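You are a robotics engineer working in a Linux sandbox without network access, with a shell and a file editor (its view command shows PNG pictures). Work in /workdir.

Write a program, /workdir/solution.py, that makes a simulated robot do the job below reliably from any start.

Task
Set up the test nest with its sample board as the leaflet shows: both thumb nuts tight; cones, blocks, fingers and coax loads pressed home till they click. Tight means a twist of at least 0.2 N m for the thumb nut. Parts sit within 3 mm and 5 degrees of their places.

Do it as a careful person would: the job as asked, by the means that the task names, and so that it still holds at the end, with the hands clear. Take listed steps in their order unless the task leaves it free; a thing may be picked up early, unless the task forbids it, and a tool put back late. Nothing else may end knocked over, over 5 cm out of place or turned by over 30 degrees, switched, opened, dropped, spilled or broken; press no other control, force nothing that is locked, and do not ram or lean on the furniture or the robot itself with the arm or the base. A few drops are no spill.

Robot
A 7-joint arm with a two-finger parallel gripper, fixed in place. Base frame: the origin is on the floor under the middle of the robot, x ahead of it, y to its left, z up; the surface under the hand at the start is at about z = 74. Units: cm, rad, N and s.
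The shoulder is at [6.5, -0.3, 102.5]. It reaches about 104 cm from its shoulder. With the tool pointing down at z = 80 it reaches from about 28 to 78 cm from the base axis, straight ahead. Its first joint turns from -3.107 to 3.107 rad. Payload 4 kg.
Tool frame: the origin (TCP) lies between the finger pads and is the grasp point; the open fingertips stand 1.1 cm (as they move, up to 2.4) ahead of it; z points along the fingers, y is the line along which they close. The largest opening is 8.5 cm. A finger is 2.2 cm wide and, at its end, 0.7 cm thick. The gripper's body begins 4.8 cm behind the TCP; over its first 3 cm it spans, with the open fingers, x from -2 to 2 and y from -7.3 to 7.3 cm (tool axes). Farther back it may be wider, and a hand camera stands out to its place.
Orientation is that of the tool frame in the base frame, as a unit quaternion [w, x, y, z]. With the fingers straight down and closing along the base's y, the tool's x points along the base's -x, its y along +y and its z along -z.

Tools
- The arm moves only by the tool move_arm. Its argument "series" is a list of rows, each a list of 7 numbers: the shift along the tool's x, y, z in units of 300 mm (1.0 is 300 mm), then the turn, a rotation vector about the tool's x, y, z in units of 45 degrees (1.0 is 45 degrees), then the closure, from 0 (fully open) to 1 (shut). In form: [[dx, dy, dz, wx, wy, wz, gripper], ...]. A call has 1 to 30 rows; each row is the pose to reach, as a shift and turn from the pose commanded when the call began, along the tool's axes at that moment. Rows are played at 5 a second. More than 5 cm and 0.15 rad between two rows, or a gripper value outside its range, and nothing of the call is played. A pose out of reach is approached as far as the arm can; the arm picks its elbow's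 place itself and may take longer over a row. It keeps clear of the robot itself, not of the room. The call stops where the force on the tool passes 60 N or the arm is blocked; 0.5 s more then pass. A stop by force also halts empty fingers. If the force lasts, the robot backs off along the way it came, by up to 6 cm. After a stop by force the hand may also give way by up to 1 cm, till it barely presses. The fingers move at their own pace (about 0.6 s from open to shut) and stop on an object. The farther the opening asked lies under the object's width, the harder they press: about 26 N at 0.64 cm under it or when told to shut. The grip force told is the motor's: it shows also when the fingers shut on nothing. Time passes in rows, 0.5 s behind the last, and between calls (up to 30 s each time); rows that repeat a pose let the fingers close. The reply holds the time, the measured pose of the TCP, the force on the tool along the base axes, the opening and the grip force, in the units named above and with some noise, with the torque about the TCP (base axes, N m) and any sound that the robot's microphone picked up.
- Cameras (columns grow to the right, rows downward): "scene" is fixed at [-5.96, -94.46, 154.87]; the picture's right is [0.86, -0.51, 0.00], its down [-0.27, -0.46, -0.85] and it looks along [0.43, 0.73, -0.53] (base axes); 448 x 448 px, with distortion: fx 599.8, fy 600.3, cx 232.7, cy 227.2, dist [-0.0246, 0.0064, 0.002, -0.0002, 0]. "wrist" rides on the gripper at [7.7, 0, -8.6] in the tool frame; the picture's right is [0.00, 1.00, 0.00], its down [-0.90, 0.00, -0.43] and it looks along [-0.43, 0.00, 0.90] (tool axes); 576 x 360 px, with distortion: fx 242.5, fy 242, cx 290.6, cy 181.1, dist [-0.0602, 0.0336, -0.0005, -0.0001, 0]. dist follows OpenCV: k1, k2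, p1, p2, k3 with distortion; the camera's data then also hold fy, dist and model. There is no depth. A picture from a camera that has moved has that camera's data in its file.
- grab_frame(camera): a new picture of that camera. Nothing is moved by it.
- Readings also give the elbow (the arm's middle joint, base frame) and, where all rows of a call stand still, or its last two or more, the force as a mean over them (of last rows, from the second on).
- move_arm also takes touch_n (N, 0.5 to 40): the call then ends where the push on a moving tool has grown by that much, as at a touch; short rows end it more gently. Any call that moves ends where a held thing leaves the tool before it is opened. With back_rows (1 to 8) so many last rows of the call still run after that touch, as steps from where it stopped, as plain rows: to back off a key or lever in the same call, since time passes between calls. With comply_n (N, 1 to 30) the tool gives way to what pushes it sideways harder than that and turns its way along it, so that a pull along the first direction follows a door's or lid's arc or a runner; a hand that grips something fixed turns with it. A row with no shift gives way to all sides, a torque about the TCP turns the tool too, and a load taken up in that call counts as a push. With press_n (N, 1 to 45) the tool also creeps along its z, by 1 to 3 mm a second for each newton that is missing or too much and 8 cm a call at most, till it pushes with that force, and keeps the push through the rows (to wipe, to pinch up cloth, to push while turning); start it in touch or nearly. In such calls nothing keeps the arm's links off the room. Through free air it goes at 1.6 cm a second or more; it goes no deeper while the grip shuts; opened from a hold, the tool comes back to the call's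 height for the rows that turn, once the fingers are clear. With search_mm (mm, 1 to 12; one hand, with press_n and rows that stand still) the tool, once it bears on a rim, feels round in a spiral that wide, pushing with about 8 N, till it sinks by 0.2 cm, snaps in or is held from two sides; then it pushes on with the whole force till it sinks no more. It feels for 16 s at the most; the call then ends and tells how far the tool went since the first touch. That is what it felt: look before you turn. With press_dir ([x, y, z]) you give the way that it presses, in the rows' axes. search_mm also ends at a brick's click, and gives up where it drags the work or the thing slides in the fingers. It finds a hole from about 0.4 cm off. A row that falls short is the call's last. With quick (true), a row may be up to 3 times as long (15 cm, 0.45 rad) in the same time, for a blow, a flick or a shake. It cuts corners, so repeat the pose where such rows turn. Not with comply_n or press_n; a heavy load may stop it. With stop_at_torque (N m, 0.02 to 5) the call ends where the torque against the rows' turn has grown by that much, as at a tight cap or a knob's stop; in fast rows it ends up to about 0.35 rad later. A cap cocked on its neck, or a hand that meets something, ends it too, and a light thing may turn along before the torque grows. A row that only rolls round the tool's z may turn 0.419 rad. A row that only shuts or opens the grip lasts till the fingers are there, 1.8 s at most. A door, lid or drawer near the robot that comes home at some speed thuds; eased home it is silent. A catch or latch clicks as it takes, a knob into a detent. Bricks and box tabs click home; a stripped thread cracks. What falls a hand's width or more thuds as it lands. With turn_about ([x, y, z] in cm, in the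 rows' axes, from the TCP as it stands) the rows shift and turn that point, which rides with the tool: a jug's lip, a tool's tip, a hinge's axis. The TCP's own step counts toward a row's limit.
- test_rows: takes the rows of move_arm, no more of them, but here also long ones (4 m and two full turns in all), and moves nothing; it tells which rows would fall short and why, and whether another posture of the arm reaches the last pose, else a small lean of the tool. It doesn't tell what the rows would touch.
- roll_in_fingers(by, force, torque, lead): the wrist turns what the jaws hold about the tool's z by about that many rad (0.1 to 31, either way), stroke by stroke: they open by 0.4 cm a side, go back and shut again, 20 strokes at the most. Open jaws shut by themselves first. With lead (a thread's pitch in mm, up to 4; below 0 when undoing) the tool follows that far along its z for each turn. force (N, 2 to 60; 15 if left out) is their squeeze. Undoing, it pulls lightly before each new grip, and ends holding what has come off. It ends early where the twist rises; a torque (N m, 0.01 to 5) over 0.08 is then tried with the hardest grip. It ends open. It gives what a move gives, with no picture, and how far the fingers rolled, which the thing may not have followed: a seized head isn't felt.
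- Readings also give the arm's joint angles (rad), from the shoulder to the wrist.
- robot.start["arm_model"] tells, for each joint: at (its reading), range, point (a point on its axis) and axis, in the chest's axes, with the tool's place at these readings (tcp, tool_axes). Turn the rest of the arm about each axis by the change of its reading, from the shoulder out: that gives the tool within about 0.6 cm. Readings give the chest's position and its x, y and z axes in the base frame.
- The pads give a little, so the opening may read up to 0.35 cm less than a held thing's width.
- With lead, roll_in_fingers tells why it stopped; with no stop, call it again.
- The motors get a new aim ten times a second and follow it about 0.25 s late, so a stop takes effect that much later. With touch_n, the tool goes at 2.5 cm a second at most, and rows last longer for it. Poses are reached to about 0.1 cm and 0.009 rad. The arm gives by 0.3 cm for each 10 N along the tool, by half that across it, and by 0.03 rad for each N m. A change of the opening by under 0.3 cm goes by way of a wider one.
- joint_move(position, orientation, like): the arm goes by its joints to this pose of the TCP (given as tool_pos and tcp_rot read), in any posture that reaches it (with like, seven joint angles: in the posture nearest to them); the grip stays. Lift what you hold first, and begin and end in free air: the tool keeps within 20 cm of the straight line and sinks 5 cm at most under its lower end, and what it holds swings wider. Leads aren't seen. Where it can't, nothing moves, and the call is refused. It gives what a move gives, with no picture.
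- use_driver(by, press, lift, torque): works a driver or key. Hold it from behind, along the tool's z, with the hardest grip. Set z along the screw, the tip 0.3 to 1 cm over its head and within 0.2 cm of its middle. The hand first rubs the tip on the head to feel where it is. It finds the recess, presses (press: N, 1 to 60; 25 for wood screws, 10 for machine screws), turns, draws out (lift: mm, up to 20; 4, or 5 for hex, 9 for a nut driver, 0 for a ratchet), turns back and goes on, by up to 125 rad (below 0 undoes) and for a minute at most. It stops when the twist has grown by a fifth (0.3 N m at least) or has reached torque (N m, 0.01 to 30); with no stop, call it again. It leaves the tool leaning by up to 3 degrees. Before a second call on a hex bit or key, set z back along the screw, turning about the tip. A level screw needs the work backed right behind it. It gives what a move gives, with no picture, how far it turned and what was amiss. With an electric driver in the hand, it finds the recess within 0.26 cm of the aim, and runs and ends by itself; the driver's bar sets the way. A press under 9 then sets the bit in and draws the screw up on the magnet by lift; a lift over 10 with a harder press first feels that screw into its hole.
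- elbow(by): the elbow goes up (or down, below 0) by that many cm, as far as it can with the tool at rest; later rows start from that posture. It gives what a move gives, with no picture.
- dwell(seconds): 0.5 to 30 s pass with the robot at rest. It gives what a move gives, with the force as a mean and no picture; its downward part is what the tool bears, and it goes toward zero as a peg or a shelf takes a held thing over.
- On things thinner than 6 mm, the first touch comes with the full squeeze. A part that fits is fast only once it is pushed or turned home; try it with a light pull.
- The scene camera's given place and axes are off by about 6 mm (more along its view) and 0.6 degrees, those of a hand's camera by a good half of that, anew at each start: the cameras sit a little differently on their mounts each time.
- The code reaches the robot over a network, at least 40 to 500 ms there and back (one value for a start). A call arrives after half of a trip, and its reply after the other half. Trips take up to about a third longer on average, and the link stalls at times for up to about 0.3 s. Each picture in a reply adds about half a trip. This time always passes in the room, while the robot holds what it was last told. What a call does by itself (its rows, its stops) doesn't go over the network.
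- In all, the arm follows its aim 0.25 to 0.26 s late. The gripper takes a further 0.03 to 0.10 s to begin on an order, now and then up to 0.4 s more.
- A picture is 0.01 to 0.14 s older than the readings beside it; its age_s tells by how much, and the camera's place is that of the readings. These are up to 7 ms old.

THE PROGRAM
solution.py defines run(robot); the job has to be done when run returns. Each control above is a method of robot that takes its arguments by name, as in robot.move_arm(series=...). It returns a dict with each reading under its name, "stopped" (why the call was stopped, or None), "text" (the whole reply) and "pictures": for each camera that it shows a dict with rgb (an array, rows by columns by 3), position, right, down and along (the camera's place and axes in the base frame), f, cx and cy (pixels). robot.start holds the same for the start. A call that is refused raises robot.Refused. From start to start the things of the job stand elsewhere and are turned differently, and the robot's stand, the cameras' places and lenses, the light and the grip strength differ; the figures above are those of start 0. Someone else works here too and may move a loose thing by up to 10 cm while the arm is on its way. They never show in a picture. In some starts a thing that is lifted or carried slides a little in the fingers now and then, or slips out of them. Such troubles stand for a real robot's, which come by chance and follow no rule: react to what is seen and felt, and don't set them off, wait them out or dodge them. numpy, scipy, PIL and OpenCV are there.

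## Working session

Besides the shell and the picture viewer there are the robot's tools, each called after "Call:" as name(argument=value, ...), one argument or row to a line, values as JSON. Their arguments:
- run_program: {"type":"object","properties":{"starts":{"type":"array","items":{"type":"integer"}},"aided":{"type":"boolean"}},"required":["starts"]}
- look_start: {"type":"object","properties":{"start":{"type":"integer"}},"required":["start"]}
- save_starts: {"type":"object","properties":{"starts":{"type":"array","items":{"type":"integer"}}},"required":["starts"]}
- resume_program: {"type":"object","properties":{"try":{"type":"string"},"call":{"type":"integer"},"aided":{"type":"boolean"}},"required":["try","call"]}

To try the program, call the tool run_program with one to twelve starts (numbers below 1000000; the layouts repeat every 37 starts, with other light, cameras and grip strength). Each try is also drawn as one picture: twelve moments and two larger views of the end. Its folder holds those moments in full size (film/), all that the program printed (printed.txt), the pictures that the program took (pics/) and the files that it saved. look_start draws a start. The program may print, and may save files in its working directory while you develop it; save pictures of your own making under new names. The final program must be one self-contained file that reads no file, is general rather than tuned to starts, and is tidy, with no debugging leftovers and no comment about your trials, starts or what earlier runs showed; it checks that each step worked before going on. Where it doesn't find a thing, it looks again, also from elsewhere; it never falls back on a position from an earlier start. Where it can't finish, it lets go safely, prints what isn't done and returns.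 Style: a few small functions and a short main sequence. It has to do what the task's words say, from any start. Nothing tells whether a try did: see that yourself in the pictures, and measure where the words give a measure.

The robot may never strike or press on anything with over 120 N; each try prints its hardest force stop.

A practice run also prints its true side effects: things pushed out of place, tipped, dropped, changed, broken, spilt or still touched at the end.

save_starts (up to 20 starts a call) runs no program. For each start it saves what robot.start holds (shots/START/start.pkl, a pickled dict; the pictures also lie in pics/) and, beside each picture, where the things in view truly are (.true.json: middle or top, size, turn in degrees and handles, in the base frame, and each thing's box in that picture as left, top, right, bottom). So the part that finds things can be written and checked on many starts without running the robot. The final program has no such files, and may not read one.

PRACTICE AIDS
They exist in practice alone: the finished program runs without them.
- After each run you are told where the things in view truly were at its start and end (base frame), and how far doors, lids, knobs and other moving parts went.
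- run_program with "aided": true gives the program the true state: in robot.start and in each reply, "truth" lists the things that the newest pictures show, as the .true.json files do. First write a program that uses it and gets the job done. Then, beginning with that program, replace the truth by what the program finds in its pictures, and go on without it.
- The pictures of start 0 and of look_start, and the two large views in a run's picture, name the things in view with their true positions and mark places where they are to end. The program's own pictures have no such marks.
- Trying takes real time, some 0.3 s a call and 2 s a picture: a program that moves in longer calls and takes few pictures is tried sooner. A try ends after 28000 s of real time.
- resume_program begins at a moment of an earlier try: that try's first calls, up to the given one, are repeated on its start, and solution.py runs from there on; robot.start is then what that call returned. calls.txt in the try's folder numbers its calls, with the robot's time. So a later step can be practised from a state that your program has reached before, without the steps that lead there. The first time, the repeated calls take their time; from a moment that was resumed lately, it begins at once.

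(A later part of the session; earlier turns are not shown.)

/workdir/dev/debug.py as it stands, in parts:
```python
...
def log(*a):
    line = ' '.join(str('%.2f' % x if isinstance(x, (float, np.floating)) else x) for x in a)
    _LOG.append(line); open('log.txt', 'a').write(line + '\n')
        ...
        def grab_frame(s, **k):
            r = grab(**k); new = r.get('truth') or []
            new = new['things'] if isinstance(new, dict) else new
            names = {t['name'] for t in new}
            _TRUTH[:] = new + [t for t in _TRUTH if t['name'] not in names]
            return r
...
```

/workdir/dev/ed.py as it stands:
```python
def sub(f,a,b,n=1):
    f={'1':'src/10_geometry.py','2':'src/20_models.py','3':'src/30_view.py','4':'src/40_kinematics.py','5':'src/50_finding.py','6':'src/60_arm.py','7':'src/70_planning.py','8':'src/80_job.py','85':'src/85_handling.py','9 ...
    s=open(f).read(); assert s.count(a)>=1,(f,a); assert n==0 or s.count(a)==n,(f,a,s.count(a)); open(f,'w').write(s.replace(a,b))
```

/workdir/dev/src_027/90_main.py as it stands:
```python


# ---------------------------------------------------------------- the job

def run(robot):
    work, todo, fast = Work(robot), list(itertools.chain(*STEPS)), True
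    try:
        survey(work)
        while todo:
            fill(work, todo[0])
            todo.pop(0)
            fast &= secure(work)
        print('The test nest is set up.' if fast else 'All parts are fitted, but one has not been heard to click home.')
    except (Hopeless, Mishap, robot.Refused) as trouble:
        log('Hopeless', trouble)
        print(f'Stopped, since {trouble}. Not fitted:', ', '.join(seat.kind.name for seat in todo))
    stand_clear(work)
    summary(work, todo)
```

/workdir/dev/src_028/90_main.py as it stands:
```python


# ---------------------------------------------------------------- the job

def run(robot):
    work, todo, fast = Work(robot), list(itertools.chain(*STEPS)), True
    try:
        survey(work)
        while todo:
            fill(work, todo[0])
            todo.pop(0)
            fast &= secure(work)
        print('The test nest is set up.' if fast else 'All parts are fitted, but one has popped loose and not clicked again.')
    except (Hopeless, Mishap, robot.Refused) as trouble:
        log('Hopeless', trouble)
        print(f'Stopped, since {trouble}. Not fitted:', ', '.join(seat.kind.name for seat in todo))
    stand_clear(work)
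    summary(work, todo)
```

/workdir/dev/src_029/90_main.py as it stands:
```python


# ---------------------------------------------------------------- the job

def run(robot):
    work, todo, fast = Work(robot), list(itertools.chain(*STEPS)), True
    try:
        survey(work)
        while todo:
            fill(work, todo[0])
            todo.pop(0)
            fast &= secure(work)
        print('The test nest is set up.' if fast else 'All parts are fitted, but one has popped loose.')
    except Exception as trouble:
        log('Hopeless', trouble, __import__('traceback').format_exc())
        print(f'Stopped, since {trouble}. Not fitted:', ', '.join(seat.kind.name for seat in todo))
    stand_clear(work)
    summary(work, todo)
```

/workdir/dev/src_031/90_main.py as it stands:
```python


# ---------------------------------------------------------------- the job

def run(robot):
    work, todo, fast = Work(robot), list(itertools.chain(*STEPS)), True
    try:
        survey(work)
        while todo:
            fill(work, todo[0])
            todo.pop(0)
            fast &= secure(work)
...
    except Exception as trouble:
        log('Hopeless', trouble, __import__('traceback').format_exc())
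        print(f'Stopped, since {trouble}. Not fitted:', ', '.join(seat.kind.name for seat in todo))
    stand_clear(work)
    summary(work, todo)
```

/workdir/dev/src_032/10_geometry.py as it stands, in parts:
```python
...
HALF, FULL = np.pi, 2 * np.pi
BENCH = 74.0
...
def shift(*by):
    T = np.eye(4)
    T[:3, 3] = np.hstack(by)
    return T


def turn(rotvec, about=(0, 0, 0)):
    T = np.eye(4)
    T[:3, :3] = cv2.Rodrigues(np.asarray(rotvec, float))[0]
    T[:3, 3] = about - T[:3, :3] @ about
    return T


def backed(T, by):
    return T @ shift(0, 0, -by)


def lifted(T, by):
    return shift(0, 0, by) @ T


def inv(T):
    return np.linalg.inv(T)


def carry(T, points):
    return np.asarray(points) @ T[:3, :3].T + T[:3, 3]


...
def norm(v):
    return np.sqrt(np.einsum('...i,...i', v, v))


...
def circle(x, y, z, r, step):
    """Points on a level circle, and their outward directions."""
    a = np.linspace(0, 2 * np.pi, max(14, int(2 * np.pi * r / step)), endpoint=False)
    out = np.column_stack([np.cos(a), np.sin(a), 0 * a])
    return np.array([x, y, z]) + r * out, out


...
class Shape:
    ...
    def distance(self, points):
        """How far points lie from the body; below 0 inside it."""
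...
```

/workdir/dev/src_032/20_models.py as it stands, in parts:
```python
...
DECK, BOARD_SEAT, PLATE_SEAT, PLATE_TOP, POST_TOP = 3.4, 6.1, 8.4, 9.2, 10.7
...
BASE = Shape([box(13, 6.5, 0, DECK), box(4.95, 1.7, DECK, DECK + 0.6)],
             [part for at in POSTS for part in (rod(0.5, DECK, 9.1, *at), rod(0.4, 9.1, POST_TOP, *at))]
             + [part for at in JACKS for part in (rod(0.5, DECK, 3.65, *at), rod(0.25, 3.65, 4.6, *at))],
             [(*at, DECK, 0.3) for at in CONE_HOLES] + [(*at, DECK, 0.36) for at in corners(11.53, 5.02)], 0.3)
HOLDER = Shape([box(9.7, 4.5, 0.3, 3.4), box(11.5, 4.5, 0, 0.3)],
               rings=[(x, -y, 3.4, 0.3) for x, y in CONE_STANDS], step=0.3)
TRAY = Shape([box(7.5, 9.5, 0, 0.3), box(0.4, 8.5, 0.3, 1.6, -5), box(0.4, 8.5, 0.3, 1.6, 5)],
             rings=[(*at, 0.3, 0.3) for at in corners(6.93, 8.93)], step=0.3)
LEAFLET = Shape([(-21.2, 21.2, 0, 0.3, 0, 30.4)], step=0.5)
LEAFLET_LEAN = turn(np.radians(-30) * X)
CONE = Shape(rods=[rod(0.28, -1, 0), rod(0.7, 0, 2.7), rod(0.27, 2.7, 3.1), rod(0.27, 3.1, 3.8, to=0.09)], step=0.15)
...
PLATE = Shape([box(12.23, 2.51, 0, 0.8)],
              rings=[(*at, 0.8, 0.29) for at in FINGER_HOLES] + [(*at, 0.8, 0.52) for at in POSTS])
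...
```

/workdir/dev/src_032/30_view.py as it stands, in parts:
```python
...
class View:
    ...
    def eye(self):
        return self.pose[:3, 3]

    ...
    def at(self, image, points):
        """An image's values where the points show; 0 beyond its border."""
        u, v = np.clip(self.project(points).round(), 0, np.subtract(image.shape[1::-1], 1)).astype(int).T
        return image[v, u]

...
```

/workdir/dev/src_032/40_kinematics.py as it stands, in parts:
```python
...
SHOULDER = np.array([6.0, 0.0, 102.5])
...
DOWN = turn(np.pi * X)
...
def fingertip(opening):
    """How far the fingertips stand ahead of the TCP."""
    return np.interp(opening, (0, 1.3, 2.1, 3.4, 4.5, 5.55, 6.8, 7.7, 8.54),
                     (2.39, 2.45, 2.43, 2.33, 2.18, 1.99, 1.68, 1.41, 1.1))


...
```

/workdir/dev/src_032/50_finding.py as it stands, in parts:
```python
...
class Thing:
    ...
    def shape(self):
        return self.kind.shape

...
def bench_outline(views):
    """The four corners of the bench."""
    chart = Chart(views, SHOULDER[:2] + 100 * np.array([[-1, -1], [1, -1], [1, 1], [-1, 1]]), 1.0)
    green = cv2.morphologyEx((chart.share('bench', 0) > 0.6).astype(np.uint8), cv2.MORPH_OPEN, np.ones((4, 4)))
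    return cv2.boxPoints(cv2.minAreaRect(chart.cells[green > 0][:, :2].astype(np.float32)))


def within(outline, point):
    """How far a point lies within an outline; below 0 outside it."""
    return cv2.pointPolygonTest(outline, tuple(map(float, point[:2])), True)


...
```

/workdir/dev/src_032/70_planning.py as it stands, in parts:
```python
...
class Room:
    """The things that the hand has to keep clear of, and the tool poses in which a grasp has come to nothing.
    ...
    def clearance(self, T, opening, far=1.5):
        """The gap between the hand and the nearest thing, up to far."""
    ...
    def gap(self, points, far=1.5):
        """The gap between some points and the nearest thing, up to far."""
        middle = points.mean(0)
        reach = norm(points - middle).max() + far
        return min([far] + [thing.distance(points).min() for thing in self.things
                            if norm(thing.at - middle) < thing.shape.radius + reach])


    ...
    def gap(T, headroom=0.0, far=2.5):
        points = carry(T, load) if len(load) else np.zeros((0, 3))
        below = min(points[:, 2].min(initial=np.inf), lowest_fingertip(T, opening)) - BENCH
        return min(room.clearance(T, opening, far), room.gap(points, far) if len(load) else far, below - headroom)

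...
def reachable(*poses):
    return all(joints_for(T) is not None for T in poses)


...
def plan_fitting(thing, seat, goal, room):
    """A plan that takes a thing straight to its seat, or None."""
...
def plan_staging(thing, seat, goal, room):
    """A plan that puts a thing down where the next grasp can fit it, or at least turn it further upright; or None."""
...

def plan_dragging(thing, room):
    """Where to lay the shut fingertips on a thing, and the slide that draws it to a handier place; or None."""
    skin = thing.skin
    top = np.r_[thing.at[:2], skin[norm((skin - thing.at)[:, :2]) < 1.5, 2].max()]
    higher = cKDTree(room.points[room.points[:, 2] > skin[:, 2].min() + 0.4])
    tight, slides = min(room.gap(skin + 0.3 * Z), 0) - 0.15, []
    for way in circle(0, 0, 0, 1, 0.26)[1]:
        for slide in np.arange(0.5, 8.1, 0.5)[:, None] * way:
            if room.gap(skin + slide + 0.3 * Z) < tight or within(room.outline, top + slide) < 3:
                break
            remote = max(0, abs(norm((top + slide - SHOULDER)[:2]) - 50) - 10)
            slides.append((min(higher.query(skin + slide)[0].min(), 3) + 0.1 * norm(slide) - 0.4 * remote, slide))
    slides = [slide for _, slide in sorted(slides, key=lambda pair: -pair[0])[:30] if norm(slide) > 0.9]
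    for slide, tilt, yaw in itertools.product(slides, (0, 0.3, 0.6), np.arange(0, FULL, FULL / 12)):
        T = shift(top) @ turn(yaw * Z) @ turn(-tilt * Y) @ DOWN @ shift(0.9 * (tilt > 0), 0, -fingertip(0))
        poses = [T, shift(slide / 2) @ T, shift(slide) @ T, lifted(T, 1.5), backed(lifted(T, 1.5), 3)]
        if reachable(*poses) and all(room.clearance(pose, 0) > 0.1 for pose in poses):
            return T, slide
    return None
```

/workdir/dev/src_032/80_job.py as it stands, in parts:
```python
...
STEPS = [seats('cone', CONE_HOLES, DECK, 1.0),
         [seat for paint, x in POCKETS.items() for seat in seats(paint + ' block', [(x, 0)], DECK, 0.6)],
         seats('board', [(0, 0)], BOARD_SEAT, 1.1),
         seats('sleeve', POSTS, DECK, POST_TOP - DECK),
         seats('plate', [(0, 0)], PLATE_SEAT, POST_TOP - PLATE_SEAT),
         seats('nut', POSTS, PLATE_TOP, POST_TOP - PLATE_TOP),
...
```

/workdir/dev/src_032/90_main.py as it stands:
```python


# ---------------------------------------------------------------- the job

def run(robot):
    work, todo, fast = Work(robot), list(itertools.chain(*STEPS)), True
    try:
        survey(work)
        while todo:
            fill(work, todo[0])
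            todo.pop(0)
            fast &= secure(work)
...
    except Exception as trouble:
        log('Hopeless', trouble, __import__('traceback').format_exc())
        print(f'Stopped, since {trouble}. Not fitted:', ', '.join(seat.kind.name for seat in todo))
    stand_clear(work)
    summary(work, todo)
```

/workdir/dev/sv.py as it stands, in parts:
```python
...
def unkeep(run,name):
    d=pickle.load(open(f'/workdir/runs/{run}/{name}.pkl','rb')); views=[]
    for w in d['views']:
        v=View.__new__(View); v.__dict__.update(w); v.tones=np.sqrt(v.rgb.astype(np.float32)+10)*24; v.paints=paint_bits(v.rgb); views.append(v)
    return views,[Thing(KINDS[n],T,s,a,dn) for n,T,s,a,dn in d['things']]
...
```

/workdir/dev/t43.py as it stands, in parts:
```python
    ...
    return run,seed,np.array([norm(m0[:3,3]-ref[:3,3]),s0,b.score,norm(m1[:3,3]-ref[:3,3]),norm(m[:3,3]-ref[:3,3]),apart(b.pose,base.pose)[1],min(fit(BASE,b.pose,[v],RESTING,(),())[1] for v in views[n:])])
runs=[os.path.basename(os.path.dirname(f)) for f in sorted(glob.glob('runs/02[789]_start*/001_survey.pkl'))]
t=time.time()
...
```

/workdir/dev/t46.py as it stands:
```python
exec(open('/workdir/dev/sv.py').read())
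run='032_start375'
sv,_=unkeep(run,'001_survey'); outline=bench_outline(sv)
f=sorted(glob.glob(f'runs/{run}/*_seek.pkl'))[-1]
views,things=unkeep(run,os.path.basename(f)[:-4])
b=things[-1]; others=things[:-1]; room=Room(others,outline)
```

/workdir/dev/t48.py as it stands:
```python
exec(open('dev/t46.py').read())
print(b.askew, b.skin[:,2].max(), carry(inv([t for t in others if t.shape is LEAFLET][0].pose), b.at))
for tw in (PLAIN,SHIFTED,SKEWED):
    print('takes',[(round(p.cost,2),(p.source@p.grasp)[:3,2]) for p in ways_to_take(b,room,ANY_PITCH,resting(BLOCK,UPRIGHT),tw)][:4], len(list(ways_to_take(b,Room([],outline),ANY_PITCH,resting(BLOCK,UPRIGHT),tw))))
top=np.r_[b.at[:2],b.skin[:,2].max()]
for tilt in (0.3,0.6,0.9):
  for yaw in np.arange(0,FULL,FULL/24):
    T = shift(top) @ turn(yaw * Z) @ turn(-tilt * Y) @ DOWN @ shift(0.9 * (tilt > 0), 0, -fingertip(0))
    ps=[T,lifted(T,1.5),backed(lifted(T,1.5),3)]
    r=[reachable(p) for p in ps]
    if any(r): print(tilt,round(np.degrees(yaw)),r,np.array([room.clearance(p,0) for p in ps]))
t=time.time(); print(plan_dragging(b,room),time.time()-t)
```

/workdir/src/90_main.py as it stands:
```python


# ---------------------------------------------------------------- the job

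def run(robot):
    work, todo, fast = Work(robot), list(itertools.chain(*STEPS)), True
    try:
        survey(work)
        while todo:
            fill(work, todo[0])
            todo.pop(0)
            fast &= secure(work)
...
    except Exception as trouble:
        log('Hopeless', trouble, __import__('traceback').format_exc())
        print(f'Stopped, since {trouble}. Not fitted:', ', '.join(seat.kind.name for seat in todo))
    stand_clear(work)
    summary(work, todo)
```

```bash
cd /workdir; python3 - <<'E'
exec(open('dev/ed.py').read())
sub('7','''def plan_dragging(thing, room):
    """Where to lay the shut fingertips on a thing, and the slide that draws it to a handier place; or None."""
    skin = thing.skin
    top = np.r_[thing.at[:2], skin[norm((skin - thing.at)[:, :2]) < 1.5, 2].max()]
    higher = cKDTree(room.points[room.points[:, 2] > skin[:, 2].min() + 0.4])
    tight, slides = min(room.gap(skin + 0.3 * Z), 0) - 0.15, []
    for way in circle(0, 0, 0, 1, 0.26)[1]:
        for slide in np.arange(0.5, 8.1, 0.5)[:, None] * way:
            if room.gap(skin + slide + 0.3 * Z) < tight or within(room.outline, top + slide) < 3:
                break
            remote = max(0, abs(norm((top + slide - SHOULDER)[:2]) - 50) - 10)
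            slides.append((min(higher.query(skin + slide)[0].min(), 3) + 0.1 * norm(slide) - 0.4 * remote, slide))
    slides = [slide for _, slide in sorted(slides, key=lambda pair: -pair[0])[:30] if norm(slide) > 0.9]
    for slide, tilt, yaw in itertools.product(slides, (0, 0.3, 0.6), np.arange(0, FULL, FULL / 12)):
        T = shift(top) @ turn(yaw * Z) @ turn(-tilt * Y) @ DOWN @ shift(0.9 * (tilt > 0), 0, -fingertip(0))
        poses = [T, shift(slide / 2) @ T, shift(slide) @ T, lifted(T, 1.5), backed(lifted(T, 1.5), 3)]
        if reachable(*poses) and all(room.clearance(pose, 0) > 0.1 for pose in poses):
            return T, slide
    return None
''','''def slides_for(thing, room):
    """The level shifts that bring a thing to a freer and handier place, the best first."""
    skin, higher = thing.skin, cKDTree(room.points[room.points[:, 2] > thing.skin[:, 2].min() + 0.4])
    tight, slides = min(room.gap(skin + 0.3 * Z), 0) - 0.15, []
    for way in circle(0, 0, 0, 1, 0.26)[1]:
        for slide in np.arange(0.5, 8.1, 0.5)[:, None] * way:
            if (room.gap(skin + slide + 0.3 * Z) < tight
                    or within(room.outline, thing.at + slide) < min(3, within(room.outline, thing.at))):
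                break
            remote = max(0, abs(norm((thing.at + slide - SHOULDER)[:2]) - 50) - 10)
            slides.append((min(higher.query(skin + slide)[0].min(), 3) + 0.1 * norm(slide) - 0.4 * remote, slide))
    return [slide for _, slide in sorted(slides, key=lambda pair: -pair[0])[:30] if norm(slide) > 0.9]


def plan_dragging(thing, room):
    """Where to lay the shut fingertips on a thing, and the slide that draws it to a handier place; or None."""
    def free(*poses):
        return reachable(*poses) and all(room.clearance(pose, 0) > 0.4 for pose in poses)

    top = np.r_[thing.at[:2], thing.skin[norm((thing.skin - thing.at)[:, :2]) < 1.5, 2].max()]
    touches = [shift(top) @ turn(yaw * Z) @ turn(-tilt * Y) @ DOWN @ shift(edge * (tilt > 0), 0, -fingertip(0))
               @ turn(roll * Z) for tilt in (0, 0.3, 0.6, 0.9) for yaw in np.arange(0, FULL, FULL / 24)
               for roll, edge in ((0, 0.9), (HALF / 2, 0.6), (-HALF / 2, 0.6))]
    touches = [T for T in touches if free(T, lifted(T, 1.5), backed(lifted(T, 1.5), 3))]
    return next(((T, slide) for slide, T in itertools.product(slides_for(thing, room), touches)
                 if free(shift(slide / 2) @ T, shift(slide) @ T)), None)
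'''.replace('> 0.4 for pose','> 0.1 for pose'))
E
cat > dev/t49.py <<'E'
exec(open('/workdir/dev/sv.py').read())
import multiprocessing as mp
runs={}
for f in sorted(glob.glob('runs/02[789]_start*/001_survey.pkl')+glob.glob('runs/031_start*/001_survey.pkl')):
    r=f.split('/')[1]; runs[int(r.split('start')[1])%37]=r
ORDER=[s[0].kind.name if len({x.kind.name for x in s})==1 else None for s in STEPS]
def one(k):
    views,things=unkeep(runs[k],'001_survey'); outline=bench_outline(views); out=[]
    rng=np.random.default_rng(k); base=things[0]; leaf=things[1]; seats_=list(itertools.chain(*STEPS)); n=0
    for trial in range(400):
        t=things[rng.integers(len(things))]
        if t.shape in (BASE,LEAFLET,HOLDER,TRAY,CONE,PLATE) or t.skin[:,2].min()>BENCH+.2 or t.askew: continue
        a=rng.uniform(0,FULL); m=Thing(t.kind,shift(rng.uniform(4,10)*np.array([np.cos(a),np.sin(a),0]))@t.pose,0.8)
        seat=next(s for s in seats_ if s.kind is t.kind); earlier={s.kind for s in seats_[:seats_.index(seat)]}
        others=[o for o in things if o is not t and (o.kind not in earlier)]
        if within(outline,m.at)<m.shape.radius or min(o.distance(m.skin+.2*Z).min() for o in others)<.3: continue
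        loc=carry(inv(leaf.pose@inv(LEAFLET_LEAN)),m.at)
        if abs(loc[0])<22 and loc[1]>0: continue
        n+=1; r=norm((m.at-SHOULDER)[:2])
        if not(r>79 or r<26 or leaf.distance(m.skin).min()<7) or len(out)>=5: continue
        room=Room(others,outline); goal=base.pose@(shift(0,0,PLATE_SEAT) if seat.host=='plate' else np.eye(4))@seat.pose
        t0=time.time(); how='direct' if plan_fitting(m,seat,goal,room) else 'staging' if plan_staging(m,seat,goal,room) else None
        if not how:
            d=plan_dragging(m,room); how='drag tilt %.0f slide %s'%(np.degrees(np.arccos(-d[0][2,2])),d[1]) if d else 'NONE'
        out.append((k,t.kind.name,m.at,round(r),round(leaf.distance(m.skin).min(),1),how,round(time.time()-t0),n))
    return out
t=time.time(); res=[]
with mp.Pool(2) as p:
    for o in p.imap_unordered(one,sorted(runs)):
        res+=o
        for x in o:
            if x[5] not in('direct','staging'): print(*x,flush=True)
        if time.time()-t>280: break
import collections; print(collections.Counter(x[5].split()[0] for x in res),len({x[0] for x in res}))
E
python3 dev/t48.py | tail -4; timeout 400 python3 dev/t49.py
```

```text
(array([[-0.  , -0.83,  0.56, 83.95],
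       [-1.  , -0.  , -0.  , 27.6 ],
       [ 0.  , -0.56, -0.83, 78.88],
       [ 0.  ,  0.  ,  0.  ,  1.  ]]), array([-7.73,  2.07,  0.  ])) 0.3044707775115967
9 board [ 23.97 -78.3   74.57] 80 16.9 drag tilt 17 slide [-4.    6.93  0.  ] 1 20
11 board [ 75.41 -39.74  74.57] 80 28.6 drag tilt 17 slide [-6.93  4.    0.  ] 1 13
11 board [ 75.89 -41.41  74.57] 81 30.3 drag tilt 17 slide [-6.93  4.    0.  ] 1 62
24 finger [76.38 27.41 74.69] 76 1.9 drag tilt 34 slide [-6.93 -4.    0.  ] 7 2
Counter({'staging': 95, 'direct': 84, 'drag': 4}) 37
```

```bash
cd /workdir; sed 's/list(itertools.chain(\*STEPS)), True/list(itertools.chain(*STEPS))[:5], True/' src/90_main.py > dev/run5.py; dev/build.sh dev/run5.py; for k in 611 336; do echo == $k; grep -v "^  \[" runs/032_start$k/log.txt | grep -B9 -A8 "^MISHAP" | cut -c1-190; done; python3 - <<'E'
import glob,re,numpy as np
rows=[]
for f in sorted(glob.glob('/workdir/runs/02[789]*_start*/log.txt')+glob.glob('/workdir/runs/03[12]*_start*/log.txt')):
    part=None
    for l in open(f):
        m=re.match(r'([a-z ]+) (direct|staging)',l)
        if m: part=m.group(1)
        if part=='load' and l.startswith('  hold'): h=l.strip()
        if part=='load' and l.startswith('  bear'):
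            z=float(l.split('[')[1].split(']')[0].split()[2]); rows.append((z,f.split('/')[3],h,l.strip()[:30]))
rows.sort(); print(len(rows),np.percentile([r[0] for r in rows],[0,10,50,80,90]))
for r in rows[-12:]: print(*r)
E
```

```text
1807 solution.py
== 611
  see finger 1 0.30 [-0.29  0.03  0.  ] 15.98
  note not there None
  seek finger 3 [(0.7747895522079257, array([ 64.15, -10.9 ,  74.69]), np.float64(8.162171868299416e-10), False)] 36.89 ('TRUE', [])
  seek finger 6 [(0.7659686415742106, array([ 64.14, -10.9 ,  74.69]), np.float64(7.153989130690322e-10), False)] 38.49 ('TRUE', [])
finger staging 0.87 0.00 up -0.00 0.00 t=1227.0 39.41
  see finger 1 0.81 [-0.   -0.04 -0.  ] 0.16
  see finger 1 0.71 [ 0.07 -0.03 -0.  ] 0.78
  gripped 1.40 1.38 [-0.   -0.01  0.  ] [-0.4 -0.4 -0.3]
  note refused [ 0.45  1.04 -0.03  0.8   0.22  1.11  2.32] [ 0.27  0.92  0.    1.06 -0.26  1.24 -1.18]
MISHAP the arm was stopped on its way (out of reach) t=1257.7 [67.5  25.38 85.25] 1.40
  hold 0.80 1.68 [ 0.08  0.02 -0.07] [-0.01  1.73 -0.03] 1.40
  put [ 0.06  0.06 -0.02] [ 0.6 -0.4  4.7]
  seek finger 3 [(0.7331353794190977, array([71.99, 27.39, 74.69]), np.float64(3.310809567802561e-10), False)] 40.85 ('TRUE', [])
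  seek finger 6 [(0.7252567848290083, array([71.99, 27.4 , 74.69]), np.float64(1.1558468458432637e-09), False)] 42.14 ('TRUE', [])
finger staging 0.40 0.00 up 0.00 0.00 t=1340.1 42.95
  see finger 1 0.74 [-0.01  0.03 -0.  ] 0.33
  see finger 1 0.74 [0.01 0.09 0.  ] 0.23
  gripped 1.31 1.38 [0. 0. 0.] [ 0.1 -0.1  0.3]
== 336
  put [ 0.02 -0.01  0.  ] [-0.5 -0.3  3.9]
load direct 1.10 0.00 pitch 0.00 t=1334.9 41.61
  see load 1 0.66 [ 0.06 -0.03  0.  ] 0.00
  see load 1 0.64 [ 0.03 -0.    0.  ] 0.01
  gripped 1.41 1.44 [ 0. -0.  0.] [-0.2  0.4 -0.5]
  hold 0.56 1.02 [-0.03  0.04 -0.01] [0.08 0.07 0.  ] 1.41
  see base 1 0.78 [ 0.03 -0.02 -0.  ] 0.01
  bear [0.09 0.03 0.92] [-1.9  0.   5.9] 1.41 []
  search [ 0.61 -0.27  0.92] [1.3 2.4 6.3] 1.41 ['the tool went since the first touch: [0.48, -0.3, -0.01]']
MISHAP the load did not go in t=1378.4 [53.41 -3.73 81.15] 1.41
  hold 0.66 1.55 [-0.07  0.05  0.02] [ 0.04 -1.14  0.  ] 1.41
  see base 1 0.80 [-0.07  0.04  0.  ] 0.01
  bear [-0.   -0.01  0.61] [-2.  -2.   4.1] 1.41 []
  press 20 [ 0.01 -0.03  0.02] [-6.5 -0.8 20.4] 1.41 ['heard: snap']
95 [0.49 0.6  0.63 0.67 0.92]
0.91 028_start114 hold 0.79 0.98 [ 0.1  -0.   -0.07] [ 0.03 -0.04 -0.  ] 1.33 bear [ 0.05 -0.03  0.91] [-0.5
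0.92 029_start143 hold 0.56 0.97 [-0.12  0.01  0.11] [ 0.02 -0.87  0.  ] 1.41 bear [0.09 0.01 0.92] [-0.5 -0
0.92 031_start224 hold 0.69 0.91 [-0.05  0.03  0.02] [ 0.04 -0.5   0.  ] 1.44 bear [0.04 0.05 0.92] [-1.1  0
0.92 031_start235 hold 0.65 1.18 [-0.04  0.04  0.  ] [ 0.07 -0.85  0.  ] 1.40 bear [0.07 0.04 0.92] [-1.6  0
0.92 032_start336 hold 0.56 1.02 [-0.03  0.04 -0.01] [0.08 0.07 0.  ] 1.41 bear [0.09 0.03 0.92] [-1.9  0
0.92 032_start531 hold 0.49 1.62 [-0.11  0.02  0.08] [ 0.   -2.15  0.  ] 1.38 bear [ 0.06 -0.04  0.92] [-0.2
0.93 028_start129 hold 0.63 1.86 [-0.02  0.01 -0.11] [ 0.03 -1.02  0.  ] 1.46 bear [ 0.04 -0.05  0.93] [-1.2
0.93 028_start135 hold 0.64 0.30 [ 0.07 -0.   -0.09] [-0.01  0.32  0.  ] 1.43 bear [0.05 0.01 0.93] [-0.5 -0
0.93 031_start222 hold 0.69 0.81 [-0.03  0.03  0.01] [ 0.05 -0.79  0.  ] 1.45 bear [0.04 0.02 0.93] [-1.8  0
0.94 028_start133 hold 0.74 1.13 [-0.02  0.04 -0.  ] [ 0.03 -1.47  0.  ] 1.38 bear [ 0.12 -0.04  0.94] [-0.4
0.94 028_start133 hold 0.74 1.78 [ 0.    0.04 -0.06] [ 0.03 -2.4   0.  ] 1.35 bear [ 0.12 -0.05  0.94] [ 0.8
0.96 031_start226 hold 0.50 2.56 [-0.09  0.01  0.07] [ 0.03 -4.83  0.  ] 1.32 bear [0.01 0.03 0.96] [0.  0.1
```

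Call:
run_program(
  starts=[375],
  aided=true,
)

```text
start 375: the program ran to its end; ended at 288 s after 159 calls; force stops 0; side effects: none; picture: runs/033_start375/film.png
truly, at the start (base frame, cm): test nest base middle [56.8, -2.3, 79.3], turned -12.0 degrees; sample board middle [58.4, -48.2, 74.6], turned 179.0 degrees; spacer sleeve middle [54.6, 43.0, 76.5], turned 32.0 degrees; spacer sleeve middle [64.4, 15.9, 76.5], turned 174.0 degrees; press plate middle [54.4, -30.3, 76.0], turned -88.0 degrees; guide cone middle [42.0, 38.0, 78.8], turned -90.0 degrees; guide cone middle [42.0, 33.0, 78.8], turned -90.0 degrees; guide cone middle [42.0, 28.0, 78.8], turned -90.0 degrees; guide cone middle [42.0, 23.0, 78.8], turned -90.0 degrees; probe block middle [77.8, 31.7, 75.3], turned 106.0 degrees; probe block middle [36.1, 32.5, 75.3], turned 30.0 degrees; probe block middle [64.6, 22.0, 75.3], turned 124.0 degrees; probe block middle [61.8, 43.0, 75.3], turned -158.0 degrees; thumb nut middle [77.5, -32.6, 74.7], turned 90.0 degrees; thumb nut middle [73.3, -27.4, 74.7], turned 99.0 degrees; push finger middle [53.3, 15.9, 74.7], turned 144.0 degrees
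truly, at the end (base frame, cm): test nest base middle [56.8, -2.3, 79.3], turned -12.0 degrees; sample board middle [58.4, -48.2, 74.6], turned 179.0 degrees; spacer sleeve middle [54.6, 43.0, 76.5], turned 32.0 degrees; spacer sleeve middle [64.4, 15.9, 76.5], turned 174.0 degrees; press plate middle [54.4, -30.3, 76.0], turned -88.0 degrees; guide cone middle [62.7, -5.6, 78.8], turned -146.0 degrees; guide cone middle [50.9, 0.9, 78.8], turned -132.0 degrees; guide cone middle [63.5, -1.7, 78.8], turned -132.0 degrees; guide cone middle [50.1, -3.0, 78.8], turned -132.0 degrees; probe block middle [53.1, -1.6, 78.7], turned 168.0 degrees; probe block middle [36.1, 32.5, 75.3], turned 30.0 degrees; probe block middle [64.6, 22.0, 75.3], turned 124.0 degrees; probe block middle [61.8, 43.0, 75.3], turned -158.0 degrees; thumb nut middle [77.5, -32.6, 74.7], turned 90.0 degrees; thumb nut middle [73.3, -27.4, 74.7], turned 99.0 degrees; push finger middle [53.3, 15.9, 74.7], turned 144.0 degrees
The test nest is set up.
left 0  cpu 21 seeks 0 0 []
```

```bash
cd /workdir; sed 's/list(itertools.chain(\*STEPS)), True/list(itertools.chain(*STEPS))[4:5], True/' src/90_main.py > dev/run5.py; dev/build.sh dev/run5.py; tail -4 runs/032_start375/calls.txt; grep -n "67.5, 25.38" -B6 runs/032_start611/trace.txt | sed 's/| mean force[^|]*//; s/| wrist_force[^|]*//; s/| moment[^|]*//' | cut -c1-360 | head -9; grep -n "def spiral\|search_mm" src/*.py
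```

```text
1807 solution.py
136 261.3 s joint_move
137 262.3 s move_arm
138 262.6 s grab_frame
139 271.6 s move_arm
431-time: 1247.2 | tool_pos: [72.09, 27.83, 81.1] | tcp_rot: [0.129, 0.134, 0.983, -0.017] | grip_width: 2.47 | gripper_force: 0.1 | joint angles: [0.468, 1.056, -0.007, 0.911, 0.215, 0.988, 2.299]
432-time: 1249.7 | tool_pos: [73.09, 27.55, 77.17] | tcp_rot: [0.129, 0.134, 0.983, -0.016] | grip_width: 2.47 | gripper_force: 0.0 | joint angles: [0.457, 1.126, -0.009, 0.89, 0.222, 0.941, 2.297]
433-time: 1250.7 | tool_pos: [73.25, 27.54, 76.76] | tcp_rot: [0.129, 0.138, 0.982, -0.016] | grip_width: 2.47 | gripper_force: 0.1 | joint angles: [0.457, 1.136, -0.007, 0.878, 0.222, 0.942, 2.29]
434-time: 1251.9 | tool_pos: [73.23, 27.51, 76.73] | tcp_rot: [0.129, 0.138, 0.982, -0.017] | grip_width: 1.4 | gripper_force: 31.6 | joint angles: [0.457, 1.136, -0.007, 0.88, 0.222, 0.941, 2.29]
435-time: 1253.3 | tool_pos: [73.28, 27.59, 78.78] | tcp_rot: [0.129, 0.138, 0.982, -0.016] | grip_width: 1.4 | gripper_force: 31.4 | joint angles: [0.456, 1.112, -0.012, 0.866, 0.222, 0.979, 2.297]
436-time: 1254.4 | tool_pos: [73.29, 27.48, 85.2] | tcp_rot: [0.128, 0.138, 0.982, -0.017] | grip_width: 1.4 | gripper_force: 31.5 | joint angles: [0.449, 1.044, -0.03, 0.803, 0.222, 1.11, 2.321]
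437:time: 1257.7 | tool_pos: [67.5, 25.38, 85.25] | tcp_rot: [0.116, -0.449, 0.884, 0.06] | grip_width: 1.4 | gripper_force: 31.6 | joint angles: [-0.152, 1.429, -1.703, 1.161, 1.511, 1.485, 3.058] | out of reach, approached as far as the arm can: row 10 (row 10: joint 7 at its end (1 is at the shoulder); short by 0.6 cm and 0.122 rad)
src/85_handling.py:195:        arm.press(8, 1.6, search_mm=5)
```

Call:
resume_program(
  try="032_start375",
  call=139,
  aided=true,
)

```text
start 375: the program crashed; ended at 272 s after 0 calls; force stops 0; side effects: none; picture: runs/034_start375/film.png
truly, at the start (base frame, cm): test nest base middle [56.8, -2.3, 79.3], turned -12.0 degrees; sample board middle [58.4, -48.2, 74.6], turned 179.0 degrees; spacer sleeve middle [54.6, 43.0, 76.5], turned 32.0 degrees; spacer sleeve middle [64.4, 15.9, 76.5], turned 174.0 degrees; press plate middle [54.4, -30.3, 76.0], turned -88.0 degrees; guide cone middle [42.0, 38.0, 78.8], turned -90.0 degrees; guide cone middle [42.0, 33.0, 78.8], turned -90.0 degrees; guide cone middle [42.0, 28.0, 78.8], turned -90.0 degrees; guide cone middle [42.0, 23.0, 78.8], turned -90.0 degrees; probe block middle [77.8, 31.7, 75.3], turned 106.0 degrees; probe block middle [36.1, 32.5, 75.3], turned 30.0 degrees; probe block middle [64.6, 22.0, 75.3], turned 124.0 degrees; probe block middle [61.8, 43.0, 75.3], turned -158.0 degrees; thumb nut middle [77.5, -32.6, 74.7], turned 90.0 degrees; thumb nut middle [73.3, -27.4, 74.7], turned 99.0 degrees; push finger middle [53.3, 15.9, 74.7], turned 144.0 degrees
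truly, at the end (base frame, cm): test nest base middle [56.8, -2.3, 79.3], turned -12.0 degrees; sample board middle [58.4, -48.2, 74.6], turned 179.0 degrees; spacer sleeve middle [54.6, 43.0, 76.5], turned 32.0 degrees; spacer sleeve middle [64.4, 15.9, 76.5], turned 174.0 degrees; press plate middle [54.4, -30.3, 76.0], turned -88.0 degrees; guide cone middle [62.7, -5.6, 78.8], turned -146.0 degrees; guide cone middle [50.9, 0.9, 78.8], turned -132.0 degrees; guide cone middle [63.5, -1.7, 78.8], turned -132.0 degrees; guide cone middle [50.1, -3.0, 78.8], turned -132.0 degrees; probe block middle [84.9, 27.6, 75.3], turned 103.0 degrees; probe block middle [36.1, 32.5, 75.3], turned 30.0 degrees; probe block middle [64.6, 22.0, 75.3], turned 124.0 degrees; probe block middle [61.8, 43.0, 75.3], turned -158.0 degrees; thumb nut middle [77.5, -32.6, 74.7], turned 90.0 degrees; thumb nut middle [73.3, -27.4, 74.7], turned 99.0 degrees; push finger middle [53.3, 15.9, 74.7], turned 144.0 degrees
Traceback (most recent call last):
  File "solution.py", line 1795, in run
    work, todo, fast = Work(robot), list(itertools.chain(*STEPS))[4:5], True
                       ~~~~^^^^^^^
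  File "solution.py", line 1258, in __init__
    self.arm, self.azimuths = Arm(robot), bench_azimuths(robot.start['pictures']['scene'])
                              ~~~^^^^^^^
  File "solution.py", line 1788, in _init2
    _init(self, R())
    ~~~~~^^^^^^^^^^^
  File "solution.py", line 802, in __init__
    self.mount = self.told_mount = inv(self.pose) @ camera_pose(robot.start['pictures']['wrist'])
                                                                ~~~~~~~~~~~~~~~~~~~~~~~^^^^^^^^^
KeyError: 'wrist'
```

```bash
cd /workdir && cat dev/run5.py && cat dev/final.sh && cat dev/build.sh && wc -l src/*.py
```

```text
# ---------------------------------------------------------------- the job

def run(robot):
    work, todo, fast = Work(robot), list(itertools.chain(*STEPS))[4:5], True
    try:
        survey(work)
        while todo:
            fill(work, todo[0])
            todo.pop(0)
            fast &= secure(work)
        print('The test nest is set up.' if fast else 'All parts are in place, but not all have clicked home.')
    except Exception as trouble:
        log('Hopeless', trouble, __import__('traceback').format_exc())
        print(f'Stopped, since {trouble}. Not fitted:', ', '.join(seat.kind.name for seat in todo))
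    stand_clear(work)
    summary(work, todo)
#!/bin/bash
# final build: no debug lines
cd /workdir; cat src/[1-9]*.py | grep -vE '^\s*(log|keep|trace|state|summary)\(' > ${1:-solution.py}; python3 -c "exec(open('${1:-solution.py}').read())" && wc -l ${1:-solution.py}
#!/bin/bash
# usage: build.sh [runfile]  - development build
cd /workdir; cat src/[1-8]*.py dev/debug.py ${1:-src/90_main.py} > solution.py; python3 -c "exec(open('solution.py').read())" && wc -l solution.py
  191 src/10_geometry.py
   35 src/20_models.py
  184 src/30_view.py
   50 src/40_kinematics.py
  310 src/50_finding.py
  109 src/60_arm.py
  347 src/70_planning.py
  191 src/80_job.py
  332 src/85_handling.py
   18 src/90_main.py
 1767 total
```

```bash
cd /workdir && python3 - <<'E'
s=open('dev/run5.py').read()
s=s.replace("def run(robot):\n","def run(robot):\n    robot.start['pictures'] = {**robot.grab_frame(camera='wrist')['pictures'], **robot.grab_frame(camera='scene')['pictures']}\n")
open('dev/run5.py','w').write(s)
E
dev/build.sh dev/run5.py && ls runs | tail -15 && sed -n 130,145p runs/032_start375/calls.txt
```

```text
1808 solution.py
031_start235
031_start238
031_start239
032_start268
032_start297
032_start336
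032_start375
032_start414
032_start453
032_start492
032_start531
032_start570
032_start611
033_start375
034_start375
130 240.7 s move_arm
131 241.0 s grab_frame
132 244.6 s joint_move
133 248.6 s joint_move
134 248.8 s grab_frame
135 257.6 s joint_move
136 261.3 s joint_move
137 262.3 s move_arm
138 262.6 s grab_frame
139 271.6 s move_arm
```

Call:
resume_program(
  try="032_start375",
  call=139,
  aided=true,
)

```text
start 375: the program ran to its end; ended at 498 s after 111 calls; force stops 0; side effects: none; picture: runs/035_start375/film.png
truly, at the start (base frame, cm): test nest base middle [56.8, -2.3, 79.3], turned -12.0 degrees; sample board middle [58.4, -48.2, 74.6], turned 179.0 degrees; spacer sleeve middle [54.6, 43.0, 76.5], turned 32.0 degrees; spacer sleeve middle [64.4, 15.9, 76.5], turned 174.0 degrees; press plate middle [54.4, -30.3, 76.0], turned -88.0 degrees; guide cone middle [42.0, 38.0, 78.8], turned -90.0 degrees; guide cone middle [42.0, 33.0, 78.8], turned -90.0 degrees; guide cone middle [42.0, 28.0, 78.8], turned -90.0 degrees; guide cone middle [42.0, 23.0, 78.8], turned -90.0 degrees; probe block middle [77.8, 31.7, 75.3], turned 106.0 degrees; probe block middle [36.1, 32.5, 75.3], turned 30.0 degrees; probe block middle [64.6, 22.0, 75.3], turned 124.0 degrees; probe block middle [61.8, 43.0, 75.3], turned -158.0 degrees; thumb nut middle [77.5, -32.6, 74.7], turned 90.0 degrees; thumb nut middle [73.3, -27.4, 74.7], turned 99.0 degrees; push finger middle [53.3, 15.9, 74.7], turned 144.0 degrees
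truly, at the end (base frame, cm): test nest base middle [56.8, -2.3, 79.3], turned -12.0 degrees; sample board middle [58.4, -48.2, 74.6], turned 179.0 degrees; spacer sleeve middle [54.6, 43.0, 76.5], turned 32.0 degrees; spacer sleeve middle [64.4, 15.9, 76.5], turned 174.0 degrees; press plate middle [54.4, -30.3, 76.0], turned -88.0 degrees; guide cone middle [62.7, -5.6, 78.8], turned -146.0 degrees; guide cone middle [50.9, 0.9, 78.8], turned -132.0 degrees; guide cone middle [63.5, -1.7, 78.8], turned -132.0 degrees; guide cone middle [50.1, -3.0, 78.8], turned -132.0 degrees; probe block middle [53.1, -1.6, 78.7], turned 168.0 degrees; probe block middle [36.1, 32.5, 75.3], turned 30.0 degrees; probe block middle [64.6, 22.0, 75.3], turned 124.0 degrees; probe block middle [61.8, 43.0, 75.3], turned -158.0 degrees; thumb nut middle [77.5, -32.6, 74.7], turned 90.0 degrees; thumb nut middle [73.3, -27.4, 74.7], turned 99.0 degrees; push finger middle [53.3, 15.9, 74.7], turned 144.0 degrees
The test nest is set up.
left 0  cpu 19 seeks 2 0 []
```

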